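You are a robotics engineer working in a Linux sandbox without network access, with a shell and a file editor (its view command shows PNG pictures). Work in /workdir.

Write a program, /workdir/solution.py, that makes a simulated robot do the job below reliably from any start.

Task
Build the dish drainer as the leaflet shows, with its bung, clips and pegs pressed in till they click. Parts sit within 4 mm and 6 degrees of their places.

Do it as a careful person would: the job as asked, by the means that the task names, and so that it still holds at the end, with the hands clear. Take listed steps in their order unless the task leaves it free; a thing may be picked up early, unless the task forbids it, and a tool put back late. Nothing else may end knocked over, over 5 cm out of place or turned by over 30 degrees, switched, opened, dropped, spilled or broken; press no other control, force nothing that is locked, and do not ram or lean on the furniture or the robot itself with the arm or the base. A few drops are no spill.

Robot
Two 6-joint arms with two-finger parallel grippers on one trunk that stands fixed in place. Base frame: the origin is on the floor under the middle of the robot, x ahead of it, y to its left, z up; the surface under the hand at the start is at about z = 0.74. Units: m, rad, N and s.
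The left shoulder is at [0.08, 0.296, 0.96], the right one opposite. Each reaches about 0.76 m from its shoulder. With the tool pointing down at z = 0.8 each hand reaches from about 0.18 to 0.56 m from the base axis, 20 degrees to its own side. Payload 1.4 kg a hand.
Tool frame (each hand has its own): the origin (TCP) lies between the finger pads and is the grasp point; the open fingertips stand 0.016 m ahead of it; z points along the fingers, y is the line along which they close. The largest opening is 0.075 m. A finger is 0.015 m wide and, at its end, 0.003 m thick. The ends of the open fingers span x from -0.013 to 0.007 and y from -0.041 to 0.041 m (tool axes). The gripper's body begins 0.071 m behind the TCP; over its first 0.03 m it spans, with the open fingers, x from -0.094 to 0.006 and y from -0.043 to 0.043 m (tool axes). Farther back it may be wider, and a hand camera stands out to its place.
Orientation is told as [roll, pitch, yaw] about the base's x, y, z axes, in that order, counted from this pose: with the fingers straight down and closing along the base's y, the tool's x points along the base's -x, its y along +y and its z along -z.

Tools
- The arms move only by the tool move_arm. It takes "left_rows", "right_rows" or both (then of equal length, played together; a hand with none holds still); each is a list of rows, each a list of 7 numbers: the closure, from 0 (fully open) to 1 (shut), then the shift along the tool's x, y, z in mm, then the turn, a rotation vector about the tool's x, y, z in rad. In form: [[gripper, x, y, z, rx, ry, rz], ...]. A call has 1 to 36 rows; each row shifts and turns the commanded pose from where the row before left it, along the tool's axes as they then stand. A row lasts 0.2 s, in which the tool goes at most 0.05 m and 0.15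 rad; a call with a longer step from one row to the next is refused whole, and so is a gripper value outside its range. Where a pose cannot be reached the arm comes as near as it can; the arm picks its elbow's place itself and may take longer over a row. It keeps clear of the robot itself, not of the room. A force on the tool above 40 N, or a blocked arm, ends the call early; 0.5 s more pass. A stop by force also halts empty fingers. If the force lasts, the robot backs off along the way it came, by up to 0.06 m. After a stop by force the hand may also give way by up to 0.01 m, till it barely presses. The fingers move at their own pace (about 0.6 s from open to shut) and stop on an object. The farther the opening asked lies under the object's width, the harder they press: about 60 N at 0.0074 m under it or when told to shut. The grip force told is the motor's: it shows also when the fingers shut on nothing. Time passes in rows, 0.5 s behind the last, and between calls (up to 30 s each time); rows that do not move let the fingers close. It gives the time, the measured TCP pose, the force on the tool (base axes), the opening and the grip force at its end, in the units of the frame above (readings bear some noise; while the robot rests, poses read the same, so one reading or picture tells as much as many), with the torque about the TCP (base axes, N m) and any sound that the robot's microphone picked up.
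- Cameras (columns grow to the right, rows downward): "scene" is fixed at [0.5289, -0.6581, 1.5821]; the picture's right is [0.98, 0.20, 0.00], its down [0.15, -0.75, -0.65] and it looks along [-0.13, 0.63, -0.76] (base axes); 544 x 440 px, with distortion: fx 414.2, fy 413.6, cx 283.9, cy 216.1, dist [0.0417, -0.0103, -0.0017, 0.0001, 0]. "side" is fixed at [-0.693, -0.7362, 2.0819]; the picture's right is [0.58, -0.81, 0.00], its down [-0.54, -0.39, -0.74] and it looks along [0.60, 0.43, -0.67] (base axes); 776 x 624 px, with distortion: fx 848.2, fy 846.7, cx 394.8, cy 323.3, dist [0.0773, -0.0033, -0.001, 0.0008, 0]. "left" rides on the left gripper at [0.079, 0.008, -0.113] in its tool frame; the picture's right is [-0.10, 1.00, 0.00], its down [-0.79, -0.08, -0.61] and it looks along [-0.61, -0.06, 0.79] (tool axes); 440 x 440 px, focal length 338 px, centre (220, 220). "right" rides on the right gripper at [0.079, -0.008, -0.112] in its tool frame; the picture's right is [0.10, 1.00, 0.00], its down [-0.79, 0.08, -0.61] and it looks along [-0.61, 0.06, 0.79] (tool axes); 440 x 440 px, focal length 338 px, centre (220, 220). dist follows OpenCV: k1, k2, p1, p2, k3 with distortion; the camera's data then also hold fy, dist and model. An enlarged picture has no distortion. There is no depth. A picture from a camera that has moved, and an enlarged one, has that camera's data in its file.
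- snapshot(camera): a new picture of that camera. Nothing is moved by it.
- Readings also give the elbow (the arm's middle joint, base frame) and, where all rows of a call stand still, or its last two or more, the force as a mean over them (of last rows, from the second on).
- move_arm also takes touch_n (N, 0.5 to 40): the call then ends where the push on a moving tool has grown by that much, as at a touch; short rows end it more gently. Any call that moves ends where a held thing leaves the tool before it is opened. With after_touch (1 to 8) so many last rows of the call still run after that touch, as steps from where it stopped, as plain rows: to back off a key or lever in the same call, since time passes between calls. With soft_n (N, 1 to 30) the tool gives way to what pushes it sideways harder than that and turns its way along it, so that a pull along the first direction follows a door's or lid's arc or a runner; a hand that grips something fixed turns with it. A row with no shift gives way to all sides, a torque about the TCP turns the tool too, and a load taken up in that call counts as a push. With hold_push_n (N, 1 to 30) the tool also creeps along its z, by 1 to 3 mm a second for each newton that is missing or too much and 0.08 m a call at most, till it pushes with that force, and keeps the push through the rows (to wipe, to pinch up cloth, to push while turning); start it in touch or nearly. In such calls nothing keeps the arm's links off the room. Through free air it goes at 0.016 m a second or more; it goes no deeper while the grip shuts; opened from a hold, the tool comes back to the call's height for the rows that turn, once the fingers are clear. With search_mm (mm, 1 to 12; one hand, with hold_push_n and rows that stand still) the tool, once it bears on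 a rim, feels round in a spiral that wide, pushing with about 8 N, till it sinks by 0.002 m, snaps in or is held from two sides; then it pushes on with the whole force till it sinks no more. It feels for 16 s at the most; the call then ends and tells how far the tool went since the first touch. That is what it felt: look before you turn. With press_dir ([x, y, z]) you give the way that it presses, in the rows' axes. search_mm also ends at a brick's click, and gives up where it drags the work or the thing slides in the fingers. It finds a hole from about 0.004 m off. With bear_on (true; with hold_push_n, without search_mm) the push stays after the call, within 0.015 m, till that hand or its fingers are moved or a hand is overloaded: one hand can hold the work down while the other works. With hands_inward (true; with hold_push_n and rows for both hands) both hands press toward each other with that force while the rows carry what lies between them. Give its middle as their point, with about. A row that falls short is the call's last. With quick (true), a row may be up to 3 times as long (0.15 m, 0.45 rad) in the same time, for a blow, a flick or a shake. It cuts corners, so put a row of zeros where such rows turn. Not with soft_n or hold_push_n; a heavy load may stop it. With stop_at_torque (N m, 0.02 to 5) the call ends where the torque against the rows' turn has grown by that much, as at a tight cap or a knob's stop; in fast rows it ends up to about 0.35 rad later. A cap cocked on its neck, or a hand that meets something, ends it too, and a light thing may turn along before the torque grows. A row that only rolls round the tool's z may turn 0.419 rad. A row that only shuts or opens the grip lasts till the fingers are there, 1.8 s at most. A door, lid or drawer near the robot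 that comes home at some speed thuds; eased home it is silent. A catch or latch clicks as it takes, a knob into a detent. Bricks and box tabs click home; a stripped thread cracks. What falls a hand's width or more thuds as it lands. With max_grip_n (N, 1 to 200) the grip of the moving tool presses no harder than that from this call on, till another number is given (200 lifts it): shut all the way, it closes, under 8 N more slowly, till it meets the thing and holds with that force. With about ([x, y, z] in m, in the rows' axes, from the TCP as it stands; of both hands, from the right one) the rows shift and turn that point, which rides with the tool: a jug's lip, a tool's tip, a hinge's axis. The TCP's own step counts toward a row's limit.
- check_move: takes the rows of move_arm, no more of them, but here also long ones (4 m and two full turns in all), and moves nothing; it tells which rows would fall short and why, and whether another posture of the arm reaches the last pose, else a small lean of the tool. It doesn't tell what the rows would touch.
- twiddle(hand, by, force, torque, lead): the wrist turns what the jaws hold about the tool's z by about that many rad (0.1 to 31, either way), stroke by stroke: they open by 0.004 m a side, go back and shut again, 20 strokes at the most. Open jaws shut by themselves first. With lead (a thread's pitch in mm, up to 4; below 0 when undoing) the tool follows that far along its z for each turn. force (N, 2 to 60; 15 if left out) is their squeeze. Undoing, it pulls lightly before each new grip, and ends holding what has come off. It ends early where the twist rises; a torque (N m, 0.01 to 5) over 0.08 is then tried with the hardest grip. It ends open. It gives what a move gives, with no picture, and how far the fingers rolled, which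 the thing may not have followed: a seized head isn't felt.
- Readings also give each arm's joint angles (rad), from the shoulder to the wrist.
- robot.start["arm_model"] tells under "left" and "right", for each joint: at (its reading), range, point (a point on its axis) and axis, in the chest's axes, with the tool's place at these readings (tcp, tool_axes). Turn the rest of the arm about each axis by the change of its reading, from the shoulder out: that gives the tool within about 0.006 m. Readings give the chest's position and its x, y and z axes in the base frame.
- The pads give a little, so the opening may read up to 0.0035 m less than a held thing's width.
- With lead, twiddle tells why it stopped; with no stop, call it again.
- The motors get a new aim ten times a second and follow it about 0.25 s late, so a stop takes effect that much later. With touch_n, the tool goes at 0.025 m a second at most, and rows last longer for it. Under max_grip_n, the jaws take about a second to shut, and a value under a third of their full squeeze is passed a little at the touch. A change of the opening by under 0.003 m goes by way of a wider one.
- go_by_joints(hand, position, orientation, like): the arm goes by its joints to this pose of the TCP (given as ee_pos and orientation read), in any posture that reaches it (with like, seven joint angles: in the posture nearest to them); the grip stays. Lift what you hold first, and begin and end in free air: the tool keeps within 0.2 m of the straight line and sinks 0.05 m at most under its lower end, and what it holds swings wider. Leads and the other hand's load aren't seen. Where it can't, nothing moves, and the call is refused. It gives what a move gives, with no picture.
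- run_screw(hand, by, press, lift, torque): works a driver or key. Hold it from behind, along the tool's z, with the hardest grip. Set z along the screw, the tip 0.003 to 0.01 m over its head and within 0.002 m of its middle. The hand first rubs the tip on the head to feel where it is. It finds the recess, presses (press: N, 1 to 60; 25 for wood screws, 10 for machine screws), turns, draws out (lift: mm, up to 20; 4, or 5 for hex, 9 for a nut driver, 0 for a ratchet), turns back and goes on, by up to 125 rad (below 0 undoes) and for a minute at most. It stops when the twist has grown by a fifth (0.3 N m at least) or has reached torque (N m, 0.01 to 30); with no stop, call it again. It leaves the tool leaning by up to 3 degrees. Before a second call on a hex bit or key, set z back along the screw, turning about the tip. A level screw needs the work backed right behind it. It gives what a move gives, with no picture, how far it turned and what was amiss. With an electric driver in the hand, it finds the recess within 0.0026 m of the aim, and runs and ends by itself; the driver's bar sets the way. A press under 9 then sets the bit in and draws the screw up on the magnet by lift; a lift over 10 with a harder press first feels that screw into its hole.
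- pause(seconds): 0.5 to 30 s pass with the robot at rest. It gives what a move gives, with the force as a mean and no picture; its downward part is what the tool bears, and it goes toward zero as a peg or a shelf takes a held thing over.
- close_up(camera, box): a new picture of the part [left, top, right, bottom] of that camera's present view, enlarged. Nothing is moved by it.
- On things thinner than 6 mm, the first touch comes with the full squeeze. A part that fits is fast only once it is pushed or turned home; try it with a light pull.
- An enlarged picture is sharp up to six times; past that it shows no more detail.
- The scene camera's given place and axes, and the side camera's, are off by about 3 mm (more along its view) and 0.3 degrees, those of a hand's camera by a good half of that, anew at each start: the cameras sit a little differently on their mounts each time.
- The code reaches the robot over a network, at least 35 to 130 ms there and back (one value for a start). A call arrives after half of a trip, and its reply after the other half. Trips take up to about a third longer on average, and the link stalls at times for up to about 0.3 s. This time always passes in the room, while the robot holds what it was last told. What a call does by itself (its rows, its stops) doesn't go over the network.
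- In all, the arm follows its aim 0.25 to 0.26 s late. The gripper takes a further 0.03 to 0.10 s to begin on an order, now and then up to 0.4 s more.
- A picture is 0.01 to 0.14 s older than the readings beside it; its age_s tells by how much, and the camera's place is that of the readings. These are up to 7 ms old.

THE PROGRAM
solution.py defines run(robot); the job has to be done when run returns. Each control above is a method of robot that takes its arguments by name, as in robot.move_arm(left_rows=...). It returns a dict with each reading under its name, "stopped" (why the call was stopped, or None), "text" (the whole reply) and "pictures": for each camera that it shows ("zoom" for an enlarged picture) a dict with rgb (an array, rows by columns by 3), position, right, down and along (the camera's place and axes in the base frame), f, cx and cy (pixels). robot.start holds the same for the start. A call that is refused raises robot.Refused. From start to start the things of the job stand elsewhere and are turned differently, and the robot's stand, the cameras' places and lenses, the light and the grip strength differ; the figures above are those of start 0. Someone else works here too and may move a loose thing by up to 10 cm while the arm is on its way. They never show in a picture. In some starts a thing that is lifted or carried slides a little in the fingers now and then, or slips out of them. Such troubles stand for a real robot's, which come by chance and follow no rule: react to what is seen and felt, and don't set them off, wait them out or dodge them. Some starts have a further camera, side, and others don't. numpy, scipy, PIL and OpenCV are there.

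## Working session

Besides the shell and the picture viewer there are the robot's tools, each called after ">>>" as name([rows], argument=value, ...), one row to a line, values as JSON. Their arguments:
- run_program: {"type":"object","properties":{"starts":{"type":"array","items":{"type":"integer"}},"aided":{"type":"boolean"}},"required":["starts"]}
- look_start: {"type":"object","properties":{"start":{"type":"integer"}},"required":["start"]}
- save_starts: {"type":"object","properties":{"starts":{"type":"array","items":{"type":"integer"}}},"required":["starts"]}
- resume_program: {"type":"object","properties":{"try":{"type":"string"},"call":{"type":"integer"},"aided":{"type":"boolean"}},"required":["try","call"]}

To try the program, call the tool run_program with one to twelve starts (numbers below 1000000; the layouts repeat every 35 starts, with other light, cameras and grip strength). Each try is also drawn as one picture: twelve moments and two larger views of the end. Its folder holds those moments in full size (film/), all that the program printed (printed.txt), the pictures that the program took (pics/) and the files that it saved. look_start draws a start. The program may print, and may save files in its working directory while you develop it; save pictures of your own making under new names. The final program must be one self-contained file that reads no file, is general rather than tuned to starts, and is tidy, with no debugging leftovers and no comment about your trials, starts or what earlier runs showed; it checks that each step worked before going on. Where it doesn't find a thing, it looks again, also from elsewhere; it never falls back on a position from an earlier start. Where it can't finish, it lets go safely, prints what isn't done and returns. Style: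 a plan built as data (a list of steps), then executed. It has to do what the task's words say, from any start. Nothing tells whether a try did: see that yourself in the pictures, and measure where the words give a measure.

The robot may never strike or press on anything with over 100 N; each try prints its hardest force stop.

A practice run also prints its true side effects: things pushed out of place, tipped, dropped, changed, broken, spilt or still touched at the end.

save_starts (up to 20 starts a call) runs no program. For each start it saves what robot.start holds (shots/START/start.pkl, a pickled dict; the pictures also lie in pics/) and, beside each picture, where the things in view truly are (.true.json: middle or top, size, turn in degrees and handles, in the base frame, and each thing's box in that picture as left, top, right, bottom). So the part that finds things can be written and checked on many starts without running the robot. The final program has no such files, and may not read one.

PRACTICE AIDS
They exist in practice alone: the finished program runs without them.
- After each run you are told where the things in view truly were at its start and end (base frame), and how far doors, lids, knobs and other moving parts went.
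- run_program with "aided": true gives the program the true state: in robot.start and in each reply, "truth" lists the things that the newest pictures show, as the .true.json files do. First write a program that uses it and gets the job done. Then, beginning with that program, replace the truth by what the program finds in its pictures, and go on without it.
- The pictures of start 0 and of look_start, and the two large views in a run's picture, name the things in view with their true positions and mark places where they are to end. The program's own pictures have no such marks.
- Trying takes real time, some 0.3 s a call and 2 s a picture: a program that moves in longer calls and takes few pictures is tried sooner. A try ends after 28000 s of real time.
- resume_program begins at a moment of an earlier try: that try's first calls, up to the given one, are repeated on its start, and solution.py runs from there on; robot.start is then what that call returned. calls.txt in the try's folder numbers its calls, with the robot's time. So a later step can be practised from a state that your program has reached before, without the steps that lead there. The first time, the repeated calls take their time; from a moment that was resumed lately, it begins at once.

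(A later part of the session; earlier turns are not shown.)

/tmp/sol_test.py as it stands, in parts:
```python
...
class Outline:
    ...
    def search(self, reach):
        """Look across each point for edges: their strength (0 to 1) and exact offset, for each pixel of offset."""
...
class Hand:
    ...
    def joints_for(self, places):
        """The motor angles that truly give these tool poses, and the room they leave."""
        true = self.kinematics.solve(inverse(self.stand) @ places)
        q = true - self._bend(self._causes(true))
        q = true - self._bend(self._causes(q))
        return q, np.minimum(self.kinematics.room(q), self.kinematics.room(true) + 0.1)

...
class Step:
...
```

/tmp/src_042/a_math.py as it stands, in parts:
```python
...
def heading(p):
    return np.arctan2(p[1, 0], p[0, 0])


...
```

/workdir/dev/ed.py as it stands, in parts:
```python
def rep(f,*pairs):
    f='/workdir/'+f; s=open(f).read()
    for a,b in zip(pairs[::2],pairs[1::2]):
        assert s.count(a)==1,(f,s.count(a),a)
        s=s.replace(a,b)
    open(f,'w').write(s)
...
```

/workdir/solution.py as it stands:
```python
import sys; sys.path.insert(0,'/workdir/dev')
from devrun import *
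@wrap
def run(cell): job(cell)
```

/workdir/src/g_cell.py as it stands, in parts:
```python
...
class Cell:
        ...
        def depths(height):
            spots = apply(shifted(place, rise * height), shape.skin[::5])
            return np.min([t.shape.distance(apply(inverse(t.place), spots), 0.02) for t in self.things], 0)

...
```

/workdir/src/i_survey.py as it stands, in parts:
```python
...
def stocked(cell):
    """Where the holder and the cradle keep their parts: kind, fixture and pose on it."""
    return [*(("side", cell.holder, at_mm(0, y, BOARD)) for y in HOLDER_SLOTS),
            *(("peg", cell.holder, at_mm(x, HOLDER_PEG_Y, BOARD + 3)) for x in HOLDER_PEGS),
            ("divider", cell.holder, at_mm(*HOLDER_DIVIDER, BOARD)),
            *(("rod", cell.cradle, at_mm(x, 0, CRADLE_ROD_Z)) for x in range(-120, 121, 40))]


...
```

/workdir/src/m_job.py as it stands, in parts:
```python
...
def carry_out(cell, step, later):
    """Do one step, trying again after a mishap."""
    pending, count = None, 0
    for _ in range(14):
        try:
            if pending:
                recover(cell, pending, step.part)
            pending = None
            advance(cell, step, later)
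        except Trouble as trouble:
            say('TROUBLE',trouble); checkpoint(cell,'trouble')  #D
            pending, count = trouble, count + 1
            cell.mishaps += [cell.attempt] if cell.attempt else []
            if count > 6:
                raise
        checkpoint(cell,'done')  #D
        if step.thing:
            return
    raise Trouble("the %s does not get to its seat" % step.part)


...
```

```bash
cd /workdir; python - <<'EOF'
import glob,re
for f in sorted(glob.glob('runs/0[34]*/log.txt')):
    L=open(f).read().split('\n'); head=''; at=''
    for l in L:
        if '=====' in l: head=l
        elif 'at grip' in l: at=l
        elif 'closed gap' in l and 'short' in at:
            s=float(at.split('short')[1])
            if s>2.5: print(f.split('/')[1],re.sub(r'\s+',' ',head.split('=====')[1][:52]),'| short',s,'|',re.sub(r'\s+',' ',l.split('closed')[1]))
EOF
sed -n 57,212p src/f_arm.py
```

```text
031_start13  rod6 left cost 8.7 [0. 0. 3.] lean 24 relay | short 5.2 |  gap 8.6 53.2 [-0.4 0.2 2.1] [-0.3 -0.2 0.2]
031_start16  rod5 left cost 11.3 [0. 0. 3.] lean 30 relay | short 6.5 |  gap 8.5 49.6 [-0.7 -1.8 3.5] [ 0.5 -0.1 -0.3]
031_start19  rod6 left cost 9.5 [ 0. -80. 3.] lean 18 relay | short 3.1 |  gap 8.7 52.7 [ 1.2 -2. 0.2] [ 0.7 -0. 0.1]
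034_start11  rod5 left cost 13.7 [0. 0. 5.] lean 42 relay | short 3.9 |  gap 8.6 53.6 [-2.1 -1.4 0.3] [ 0.3 -0.7 -0. ]
034_start14  rod6 left cost 3.0 [0. 0. 1.] lean 46  | short 3.0 |  gap 8.4 54.0 [ 1.1 -0.6 0. ] [-0. 0.1 -0. ]
034_start18  rod6 left cost 10.3 [0. 0. 4.] lean 36 relay | short 7.6 |  gap 8.9 52.1 [-0.4 1.8 2.2] [-0.8 -0.1 0. ]
034_start20  rod5 left cost 12.0 [ 0. -99. 3.] lean 30 relay | short 6.8 |  gap 8.5 54.0 [ 0. -0.8 1.5] [-0.2 -0.3 0.2]
034_start22  rod6 left cost 14.2 [ 0. -99. 4.] lean 30 relay | short 5.8 |  gap 8.5 54.9 [-0.3 0.9 2.7] [-0.2 -0.3 0.1]
035_start22  rod6 left cost 14.2 [ 0. -99. 4.] lean 30 relay | short 5.7 |  gap 8.5 54.7 [ 0.5 -0. 2. ] [-0.4 -0.3 0. ]
035_start24  rod6 left cost 8.8 [0. 0. 3.] lean 24 relay | short 4.5 |  gap 8.9 59.4 [1.2 0.5 1.6] [-0. 0.1 -0.1]
035_start27  rod6 left cost 15.9 [0. 0. 5.] lean 48 relay | short 11.8 |  gap 7.9 50.8 [ 1. -0.6 2.3] [-0.4 -0.3 0.4]
035_start28  rod6 left cost 14.1 [ 0. -55. 4.] lean 42 relay | short 10.8 |  gap 8.7 57.5 [-0.7 -0.1 2.5] [-0.5 -0.1 0.5]
035_start29  rod6 left cost 9.7 [ 0. 55. 3.] lean 30 relay | short 6.9 |  gap 8.7 49.8 [-1. -1.3 3.5] [ 0.2 -0.2 0.1]
035_start31  rod6 left cost 10.4 [ 0. -55. 3.] lean 30 relay | short 7.3 |  gap 8.8 50.8 [0.2 1.5 3.7] [-0.6 -0.1 0. ]
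042_start55  rod5 left cost 12.6 [ 0. -80. 4.] lean 30 relay | short 5.4 |  gap 8.9 54.0 [0.6 0.9 2.4] [-0.2 -0.2 -0. ]
042_start75  rod5 left cost 9.9 [0. 0. 3.] lean 24 relay | short 4.6 |  gap 8.7 53.0 [-0.5 0.7 2.7] [ 0.2 -0.2 -0.7]
042_start92  rod6 left cost 14.3 [ 0. -99. 4.] lean 30 relay | short 5.6 |  gap 8.9 55.1 [0.3 1.3 2.5] [-0.5 -0.3 0.2]
042_start99  rod6 left cost 10.1 [0. 0. 3.] lean 30 relay | short 6.3 |  gap 8.9 49.9 [-0.8 1.5 3. ] [-0.8 -0.1 0. ]
044_start65  pot0 right cost 6.4 [-25. 0. 70.] lean 60 relay | short 6.2 |  gap 0.0 36.6 [ 3.6 -0.9 -0.7] [0. 0.7 0.8]
046_start83  rod6 left cost 8.6 [0. 0. 3.] lean 24 relay | short 4.4 |  gap 8.6 53.0 [0.4 1. 2.8] [-0. 0. -0.]
046_start86  rod6 left cost 11.3 [0. 0. 4.] lean 30 relay | short 5.0 |  gap 8.7 49.8 [-0.1 0.2 1.4] [0.6 0.2 0. ]
046_start88  rod6 left cost 10.3 [0. 0. 4.] lean 36 relay | short 7.1 |  gap 8.3 52.1 [-0. 1.1 2.6] [-0.8 -0. 0.2]
047_start101  rod6 left cost 10.4 [ 0. -55. 4.] lean 30 relay | short 5.5 |  gap 8.8 50.4 [-0. -0.2 1.6] [-0.5 -0.1 0.1]
047_start87  rod6 left cost 17.5 [ 0. 80. 5.] lean 44 relay | short 6.0 |  gap 8.5 57.2 [-0.4 7. -3. ] [-1.4 0.2 0.5]
047_start89  rod6 left cost 9.6 [ 0. -80. 3.] lean 18 relay | short 2.8 |  gap 8.8 52.8 [ 0.9 -2.7 -0.1] [ 0.7 0.2 -0.1]
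047_start94  rod6 left cost 8.7 [0. 0. 3.] lean 24 relay | short 4.4 |  gap 8.6 58.8 [ 1. -0.5 2.4] [ 0.3 -0.1 -0.1]
047_start97  rod6 left cost 15.8 [0. 0. 5.] lean 48 relay | short 11.1 |  gap 8.3 50.8 [ 0.8 -0.7 2.2] [-0.9 0.1 0.1]
047_start98  rod6 left cost 14.1 [ 0. -55. 4.] lean 42 relay | short 9.9 |  gap 0.0 44.1 [ 0.4 4.3 -1.3] [-0.7 -0.1 0.6]
class Arm:
    """Moves one arm. Postures are motor angles; the aim runs ahead of them by the joints' friction."""

    OPEN = 0.075
    TRAIL = np.array([0.25, 0.45, 0.3, 0.3, 0.17, 0.27]) * DEG
    RUN_UP = 1.0 * DEG
    GIVE = 1 / np.array([80, 80, 80, 10, 10, 10])  # rad per N m

    def __init__(self, robot, name, belief):
        self.robot, self.name, self.side = robot, name, 1 if name == "left" else -1
        self.kinematics = kinematics = Kinematics(robot.start["arm_model"][name], pose(robot.start["chest position"]))
        self.reply, self.closure, self.held, self.grip = robot.start, 0.0, None, None
        self.aim, self.dropped = self.reading, False
        self.goal = kinematics.solve(self.aim)
        self.way, self.trail, self.bias = np.zeros(6), self.TRAIL.copy(), np.zeros(6)
        self.hand = Hand(belief, kinematics, self.goal)
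        self.camera = Camera(robot, name, belief, self.hand, self.aim)
        shoulder, elbow, knuckle, wrist = kinematics.skeleton(kinematics.links(kinematics.zero)) / MM
        bump = elbow + 50 * unit(np.cross(knuckle - elbow, kinematics.axes[2]))
        motor = wrist + 75 * kinematics.axes[4] * np.sign(kinematics.axes[4] @ (wrist - shoulder))
        self.limbs = [(link, Shape([bar(*ends, "robot") for ends in bars], 15)) for link, bars in (
            (1, [(shoulder, elbow, 45)]), (2, [(elbow, knuckle, 42), (bump, knuckle, 45)]),
            (3, [(knuckle, wrist, 45), (wrist, motor, 38)]))]

    @property
    def reading(self):
        turn = Rotation.from_euler("xyz", self.reply[self.name + "_orientation"]).as_matrix()
        return pose(self.reply[self.name + "_ee_pos"], turn @ FINGERS_DOWN)

    @property
    def gap(self):
        return self.reply[self.name + "_finger_gap"]

    @property
    def empty(self):
        """Whether the fingers have shut on less than the part that they are believed to hold."""
        return self.gap < min(self.grip.width - 4.5 * MM, 3 * MM) or self.dropped

    @property
    def load(self):
        return self.held and (self.held.shape, self.held.local)

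    @property
    def force(self):
        return np.array(self.reply.get(self.name + "_mean force", self.reply[self.name + "_force"]))

    @staticmethod
    def gripper(tool, gap):
        return [(FINGERS[side], tool @ pose(Y * side * gap / 2)) for side in (-1, 1)] + [(PALM, tool), (HAND_CAMERA, tool)]

    def body(self, q, gap):
        """Shapes and true poses at one posture or several: fingers, palm, camera, upper arm, forearm, wrist."""
        links = [self.hand.stand @ link for link in self.kinematics.links(self.hand.true_joints(q))]
        return self.gripper(links[-1] @ self.kinematics.tool, gap) + [(shape, links[i]) for i, shape in self.limbs]

    def leeway(self, postures, gap, within):
        """How near the gripper comes to the robot's own body as the robot reckons it, from the motors' angles."""
        links = self.kinematics.links(postures)
        tools = links[-1] @ self.kinematics.tool
        if tools[:, 0, 3].min() > 0.36:
            return np.full(len(postures), within)
        points = np.vstack([apply(place, shape.skin[::int(0.02 / shape.grain)]) for shape, place in self.gripper(np.eye(4), gap)])
        pairs = (BEAM, tools, 0), (POSTS, tools, 0), (self.limbs[0][1], inverse(links[1]) @ tools, 5 * MM)
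        return np.min([shape.distance(apply(places, points).reshape(-1, 3), within + spare).reshape(len(tools), -1).min(1) - spare
                       for shape, places, spare in pairs], 0)

    def play(self, aims, kept, **options):
        """Send the arm through these aims. Gives False if it was stopped on the way."""
        for first in range(0, len(aims), 36):
            part = [self.aim, *aims[first:first + 36]]
            rows = [[self.closure, *(d[:3] / MM), *d[3:]] for d in map(difference, part, part[1:])]
            self.reply = self.robot("move_arm", **{self.name + "_rows": np.round(rows, 7).tolist()}, **options)
            self.hand.moved(self.kinematics.solve(self.reading), kept)
            self.aim = part[-1]
            self.dropped |= "left the" in str(self.reply["stopped"])
            if self.reply["stopped"] or "short" in self.reply["text"]:
                self.anchor()
                return False
        return True

    def anchor(self):
        """After a stop the robot's aim is known only roughly: set it anew, where the hand is."""
        position, orientation, joints = (self.reply[self.name + key] for key in ("_ee_pos", "_orientation", "_joint angles"))
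        self.aim = self.reading
        with suppress(Trouble):
            self.reply = self.robot("go_by_joints", hand=self.name, position=position, orientation=orientation, like=joints)
        self.hand.moved(self.kinematics.solve(self.reading), 0.8)
        self.goal, self.way, self.bias = self.hand.q, np.zeros(6), self.bias / 2

    def follow(self, postures, pace=0.035, kept=0.4, learn=0.2, **options):
        """Go through these postures, `pace` metres a row at most, gently at both ends."""
        corners = [self.goal, *postures]
        fine = np.vstack([np.linspace(a, b, int(abs(b - a).max() / (0.1 * DEG)) + 2) for a, b in zip(corners, corners[1:])])
        ways = [self.way]
        for step in np.diff(fine, axis=0):
            ways.append(np.clip(ways[-1] + step / (0.15 * DEG), -1, 1))
        aims = self.kinematics.forward(fine + np.array(ways) * self.trail + self.bias)
        aims[0] = self.aim
        effort = np.r_[0, np.cumsum(np.maximum(distance(aims[1:], aims[:-1]), angle(aims[1:], aims[:-1]) * 0.3))]
        ends = np.cumsum([int(abs(b - a).max() / (0.1 * DEG)) + 2 for a, b in zip(corners, corners[1:])]) - 1
        bends = [effort[i] for i, a, b, c in zip(ends, corners, corners[1:], corners[2:]) if unit(b - a) @ unit(c - b) < 0.8]
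        marks = []
        for begin, end in zip([0, *bends], [*bends, effort[-1]]):
            mark = begin
            while mark < end or not marks:
                mark = min(end, mark + min(pace, 6 * MM + mark - begin, 1.5 * MM + (end - mark) / 2))
                marks.append(mark)
        self.way, self.goal = ways[-1], fine[-1]
        arrived = self.play(aims[np.r_[np.searchsorted(effort, marks[:-1]), -1].astype(int)], kept, **options)
        if arrived and learn:
            short = np.clip(self.goal - self.hand.q, -DEG, DEG)
            self.trail = np.clip(self.trail + 0.12 * short * self.way, 0, DEG)
            self.bias = np.clip(self.bias + learn * short, -1.6 * DEG, 1.6 * DEG)
        return arrived

    def straight(self, start, end):
        """The postures along a straight way between two true poses, as far as the arm reaches."""
        count = int(max(distance(start, end) / (6 * MM), angle(start, end) / (2 * DEG))) + 2
        postures, room = self.hand.joints_for(np.array([blend(start, end, s) for s in np.linspace(0, 1, count)]))
        return postures[np.minimum.accumulate(room) > 0.015]

    def shift(self, step, **options):
        """Go straight on by a step in the base's axes, as far as the arm reaches."""
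        start = self.hand.pose_at(self.goal)
        postures = self.straight(start, shifted(start, step))
        return len(postures) < 2 or self.follow(postures[1:] + self.goal - postures[0], **options)

    def glide(self, place, **options):
        postures = self.straight(self.hand.pose_at(self.goal), place)
        return len(postures) < 2 or self.follow(postures[1:], **options)

    def settle(self, place, along):
        """Come to a true pose with every joint already moving as it will for going on `along` a direction."""
        postures = self.straight(place, shifted(place, -along * 7 * MM))
        if not len(postures):
            raise Trouble("out of reach")
        way = np.where(postures[0] - postures[-1] < -0.02 * DEG, -1, 1)
        run_up = postures[0] - way * np.maximum(abs(postures[0] - postures[-1]), self.RUN_UP * np.array([0.6, 1, 1, 1, 0.6, 1]))
        self.follow([run_up, postures[0]], kept=0.8, learn=0.35)
        if distance(self.hand.place, self.hand.pose_at(postures[0])) > 18 * MM:
            raise Trouble("something is in the %s arm's way" % self.name)

    def push(self, force, place=None, rows=3):
        """Aim beyond the goal, or a new one, by as much as makes the soft joints press with a force (base axes)."""
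        if place is not None:
            goal = self.hand.joints_for(place)[0]
            self.way, self.goal = np.clip(self.way + (goal - self.goal) / (0.15 * DEG), -1, 1), goal
        torque = self.kinematics.jacobian(self.goal)[:3].T @ (force @ self.hand.pose_at(self.goal)[:3, :3])
        ends = np.array([self.kinematics.solve(self.aim), self.goal + self.way * self.trail + self.bias + torque * self.GIVE])
        tools = self.kinematics.forward(ends)
        rows = max(rows, int(max(distance(*tools) / 0.02, angle(*tools) / 0.08)) + 1)
        return self.play(self.kinematics.forward(np.linspace(*ends, rows + 1)[1:]), 0.9)

    def set_gap(self, gap, **options):
        self.closure = float(np.clip(1 - gap / self.OPEN, 0, 1))
        self.play([self.aim] * 3, 0.98, **options)
```

```bash
cd /workdir/dev; python - <<'EOF'
from ed import *
rep('src/m_job.py','''            pending, count = trouble, count + 1
''','''            print("While fitting a %s: %s." % (step.part, trouble))
            pending, count = trouble, count + 1
''')
EOF
cd ..; cat dev/build.py; python dev/build.py; python -c "import solution"; python -m pyflakes solution.py 2>&1 | head; wc solution.py; head -40 solution.py; grep -n -i "start [0-9]\|trial run\|earlier\|debug\|say(\|checkpoint\|#D\|open(\|pickle\|truth" solution.py; awk 'length>150' solution.py | wc -l; cat src/k_plan.py src/l_mcheck.py
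```

```text
"""build.py [out]: the self-contained program"""
import glob,re,sys
text='\n'.join(open(f).read() for f in sorted(glob.glob('/workdir/src/*.py')))
text='\n'.join(l for l in text.split('\n') if not l.endswith('#D'))
text=re.sub(r'\n{4,}','\n\n\n',text)
text=re.sub(r'\n\n\n( +)',r'\n\n\1',text)
text=re.sub(r'\n+(# -{60})',r'\n\n\n\1',text)
compile(text,'solution.py','exec')
assert not re.search(r'\b(say|checkpoint|tag|tw|st)\(',text)
open(sys.argv[1] if len(sys.argv)>1 else '/workdir/solution.py','w').write(text.rstrip()+'\n')
print(text.count('\n'),'lines')
2789 lines
python3.13: No module named pyflakes
  2789  17791 145242 solution.py
import itertools
import re
from contextlib import suppress
from dataclasses import dataclass, field, replace
from functools import cached_property

import cv2
import numpy as np
from numpy.lib.stride_tricks import sliding_window_view
from scipy.spatial import ConvexHull
from scipy.spatial.transform import Rotation

MM = 1e-3
DEG = np.pi / 180
X, Y, Z = np.eye(3)
HANDS = ("left", "right")
FINGERS_DOWN = np.diag([-1.0, 1.0, -1.0])


# ---------------------------------------------------------------- poses

def unit(v):
    return v / np.maximum(np.linalg.norm(v, axis=-1, keepdims=True), 1e-12)


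def rot(vector):
    return Rotation.from_rotvec(vector).as_matrix()


def rotvec(matrix):
    return Rotation.from_matrix(matrix).as_rotvec()


def pose(place=(0, 0, 0), turn=np.eye(3)):
    """A 4 x 4 pose, or a stack of them."""
    place, turn = np.asarray(place, float), np.asarray(turn, float)
    out = np.zeros(np.broadcast_shapes(place.shape[:-1], turn.shape[:-2]) + (4, 4))
    out[..., :3, :3], out[..., :3, 3], out[..., 3, 3] = turn, place, 1
    return out

2

# ---------------------------------------------------------------- the plan

@dataclass(eq=False)
class Step:
    part: str
    seat: np.ndarray  # where the part belongs, in the axes of what carries it
    hosts: tuple = ()  # the steps whose parts carry it; without any, the tray does
    clicks: bool = False
    thing: Thing = None
    stand: Frame = None  # the table or a fixture, for a part that is only set down
    sunk: float = None  # how deep it sits there, if not as deep as in its own seat

    @property
    def on_table(self):
        return self.stand is not None and not isinstance(self.stand, Thing)

    @property
    def depth(self):
        return 0.0 if self.on_table else self.sunk or KINDS[self.part].sunk

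    def carriers(self, cell):
        return [self.stand] if self.stand else [step.thing for step in self.hosts] or [cell.tray]

    def plumb(self, cell):
        """The seat's pose with each part under it exactly in its own seat."""
        return (self.hosts[0].plumb(cell) if self.hosts else self.carriers(cell)[0].place) @ self.seat

    def place(self, cell):
        places = [thing.place @ self.seat for thing in self.carriers(cell)]
        if len(places) == 1:
            return places[0]
        along = unit(places[1][:3, 3] - places[0][:3, 3])
        across = unit(np.cross(along, Z))
        return pose((places[0][:3, 3] + places[1][:3, 3]) / 2, np.c_[across, along, np.cross(across, along)])


def leaflet():
    """The steps in the order that the leaflet shows."""
    sides = tuple(Step("side", at_mm(0, y, FLOOR)) for y in (-SLOT_Y, SLOT_Y))
    pot = Step("pot", at_mm(0, POCKET_Y, FLOOR))
    return [
        Step("bung", at_mm(DRAIN_X, 0, FLOOR), clicks=True),
        *sides[::-1],
        *(Step("rod", at_mm(x, 0, LOW_BED + 5), sides) for x in LOW_NOTCHES),
        *(Step("long clip", at_mm(np.mean(LOW_NOTCHES), 0, LOW_TOP - CLIP_LEG), (side,), clicks=True) for side in sides),
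        *(Step("rod", at_mm(x, 0, HIGH_BED + 5), sides) for x in HIGH_NOTCHES),
        *(Step("handle clip", at_mm(np.mean(HIGH_NOTCHES), 0, HIGH_TOP - CLIP_LEG), (side,), clicks=True) for side in sides),
        *(Step("peg", at_mm(x, SOCKET_Y, SOCKET_TOP - PEG_SHANK), clicks=True) for x in SOCKET_XS),
        pot,
        Step("divider", at_mm(0, 0, 3), (pot,)),
    ]

# ---------------------------------------------------------------- checking the finished work

def astray(cell, step):
    """How far the middle of a fitted part is from its place on the tray, in the seat's axes."""
    middle = step.thing.shape.middle[None]
    return (apply(inverse(step.plumb(cell)) @ step.thing.place, middle) - middle)[0]


def lean(cell, step):
    """Measure how far a handle stands beside its place because the side under it leans."""
    side = step.hosts[0].thing
    cell.sway(1)
    for camera in cell.cameras:
        cell.look(camera, [cell.tray, side, step.thing], np.vstack([side.corners, step.thing.corners]))
    say('lean',(astray(cell,step)*1e3).round(1))  #D
    return astray(cell, step)[1]


def reach_for(cell, thing, grips):
    """Bring open fingers round a fitted part. Gives the hold."""
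    found = [cheapest(Access(Space(cell, arm, [cell.other(arm)]), thing.kind, thing.place, grips)) for arm in cell.arms]
    if not any(found):
        raise Trouble("the %s is out of reach" % thing.kind.name)
    hold = min(filter(None, found), key=lambda option: option[0])[1]
    arm = hold.arm
    park(cell, cell.other(arm), [hold.tool(thing.place)])
    arm.set_gap(hold.opening)
    travel(cell, arm, posture(arm, hold.tool(thing.place, Access.HOVER)))
    cell.look(arm.camera, [cell.tray, thing], tries=3)
    arm.settle(hold.tool(thing.place, 28 * MM), hold.way(arm.hand.place))
    arm.glide(hold.tool(thing.place), pace=8 * MM, kept=0.8, learn=0.5)
    return hold


def leave(hold):
    hold.arm.set_gap(hold.grip.width + 11 * MM)
    hold.arm.shift(-hold.way(hold.arm.hand.place) * Access.HOVER, pace=8 * MM, learn=0)


def true_up(cell, step):
    """Take a handle lightly between the fingers and set its side upright."""
    hold = reach_for(cell, step.thing, [grip for grip in step.thing.kind.rough if not grip.skew])
    hold.arm.set_gap(hold.grip.width)
    for _ in range(4):
        off = lean(cell, step)
        if abs(off) < 0.7 * MM:
            break
        hold.arm.shift(-cell.tray.place[:3, 1] * off, pace=2 * MM, kept=0.8, learn=0)
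    leave(hold)
    park(cell, hold.arm)


def press_again(cell, step):
    """Take hold of a part where it sits, and press it down till it clicks."""
    hold = reach_for(cell, step.thing, step.thing.kind.grips)
    cell.robot.clicked = False
    hold.arm.set_gap(0)
    for force in (5, 9, 14):
        if not cell.robot.clicked:
            hold.arm.push(-Z * force)
    hold.arm.push(-Z * 1.5, rows=4)
    leave(hold)


def close_catches(cell, plan):
    """If a catch has been heard to give, press the parts near that spot home again."""
    robot, clicked = cell.robot, [step for step in plan if step.clicks and step.thing]
    if robot.catches >= len(clicked):
        return
    clicked.sort(key=lambda step: np.linalg.norm(step.thing.corners[:, None] - robot.popped_at, axis=2).min())
    for step in clicked[:4]:
        with suppress(Trouble):
            say('press again',tag(step.thing))  #D
            press_again(cell, step)
        if robot.catches >= len(clicked):
            return
    robot.catches = len(clicked)
    cell.faults.append("a catch may have come open")


def straighten(cell, plan):
    """The sides have play in their slots, and stay as they were last pushed."""
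    handles = [step for step in plan if step.part == "handle clip" and step.thing]
    for _ in range(6):
        worst = max(handles, key=lambda step: abs(lean(cell, step)), default=None)
        if not worst or abs(astray(cell, worst)[1]) < 1.6 * MM:
            return
        true_up(cell, worst)
```

```bash
cd /workdir; head -5 src/a_math.py; python - <<'EOF'
s=open('src/a_math.py').read()
if not s.lstrip().startswith('"""'):
    open('src/a_math.py','w').write('''"""Builds the dish drainer of the leaflet with two soft arms.

Every part is found by fitting a model of it to the pictures. One belief holds the poses of the parts, the cameras and the
hands, and each picture corrects it. `leaflet` gives the plan as a list of steps; `build` carries them out, and checks each
by the grip, the cameras and the clicks.
"""
'''+s.lstrip('\n'))
EOF
python dev/build.py; python - <<'EOF'
import ast,re,collections
t=open('/workdir/solution.py').read(); tree=ast.parse(t)
words=collections.Counter(re.findall(r'[A-Za-z_]\w*',t))
for n in ast.walk(tree):
    names=[]
    if isinstance(n,(ast.FunctionDef,ast.ClassDef)): names=[n.name]
    elif isinstance(n,ast.Name) and isinstance(n.ctx,ast.Store): names=[n.id]
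    elif isinstance(n,ast.Attribute) and isinstance(n.ctx,ast.Store): names=[n.attr]
    elif isinstance(n,ast.alias): names=[n.asname or n.name]
    for x in names:
        if words[x]<2 and not x.startswith('__'): print('unused',x)
EOF
awk 'length>150' solution.py; cp solution.py dev/solution_v048.py; rm -rf runs/04[67]*/v runs/04[67]*/pics; df -h . | tail -1; python -c "import solution"
```

```text
import itertools
import re
from contextlib import suppress
from dataclasses import dataclass, field, replace
from functools import cached_property
2795 lines
unused heading
unused run
    return [Step(name, local, stand=fixture, sunk=depths.get(fixture)) for name, fixture, local in stocked(cell) + racked * all(t.fitted for t in cell.stock["rod"])
            bodies = [a.body(a.hand.joints_for(tool)[0], grip.width) for a, tool, grip in ((arm, give.tools[g, s], first), (other, take.tools[h, t], second))]
/dev/vda        252G   54G   28G  67% /
```

```bash
cd /workdir; grep -n "def heading" -A3 src/*.py; python - <<'EOF'
import sys,re; sys.path.insert(0,'dev')
from ed import *
s=open('src/a_math.py').read()
m=re.search(r'def heading.*?\n\n\n',s,re.S) or re.search(r'def heading.*',s,re.S)
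body=m.group(0).rstrip('\n')
s=s.replace(body,'\n'.join(l+'  #D' for l in body.split('\n')))
open('src/a_math.py','w').write(s)
rep('src/k_rmoves.py','''    return [Step(name, local, stand=fixture, sunk=depths.get(fixture)) for name, fixture, local in stocked(cell) + racked * all(t.fitted for t in cell.stock["rod"])
''','''    places = stocked(cell) + racked * all(rod.fitted for rod in cell.stock["rod"])
    return [Step(name, local, stand=fixture, sunk=depths.get(fixture)) for name, fixture, local in places
''','''            bodies = [a.body(a.hand.joints_for(tool)[0], grip.width) for a, tool, grip in ((arm, give.tools[g, s], first), (other, take.tools[h, t], second))]
''','''            bodies = [a.body(a.hand.joints_for(tool)[0], grip.width)
                      for a, tool, grip in ((arm, give.tools[g, s], first), (other, take.tools[h, t], second))]
''')
EOF
python dev/build.py; grep -n "heading" solution.py; python -c "import solution"; cp solution.py dev/solution_v048.py; cd dev; python -c "import devrun"; cd ..; python - <<'EOF'
import ast,builtins
t=open('/workdir/solution.py').read(); import solution, symtable
def walk(tab):
    for s in tab.get_symbols():
        if s.is_global() and s.is_referenced() and not hasattr(solution,s.get_name()) and not hasattr(builtins,s.get_name()): print('undefined',s.get_name(),tab.get_name())
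    for c in tab.get_children(): walk(c)
walk(symtable.symtable(t,'s','exec'))
EOF
```

```text
src/a_math.py:105:def heading(p):
src/a_math.py-106-    return np.arctan2(p[1, 0], p[0, 0])
src/a_math.py-107-
src/a_math.py-108-
2793 lines
undefined side top
undefined x top
undefined z top
undefined y top
undefined t top
undefined face top
undefined grip top
undefined kind top
```

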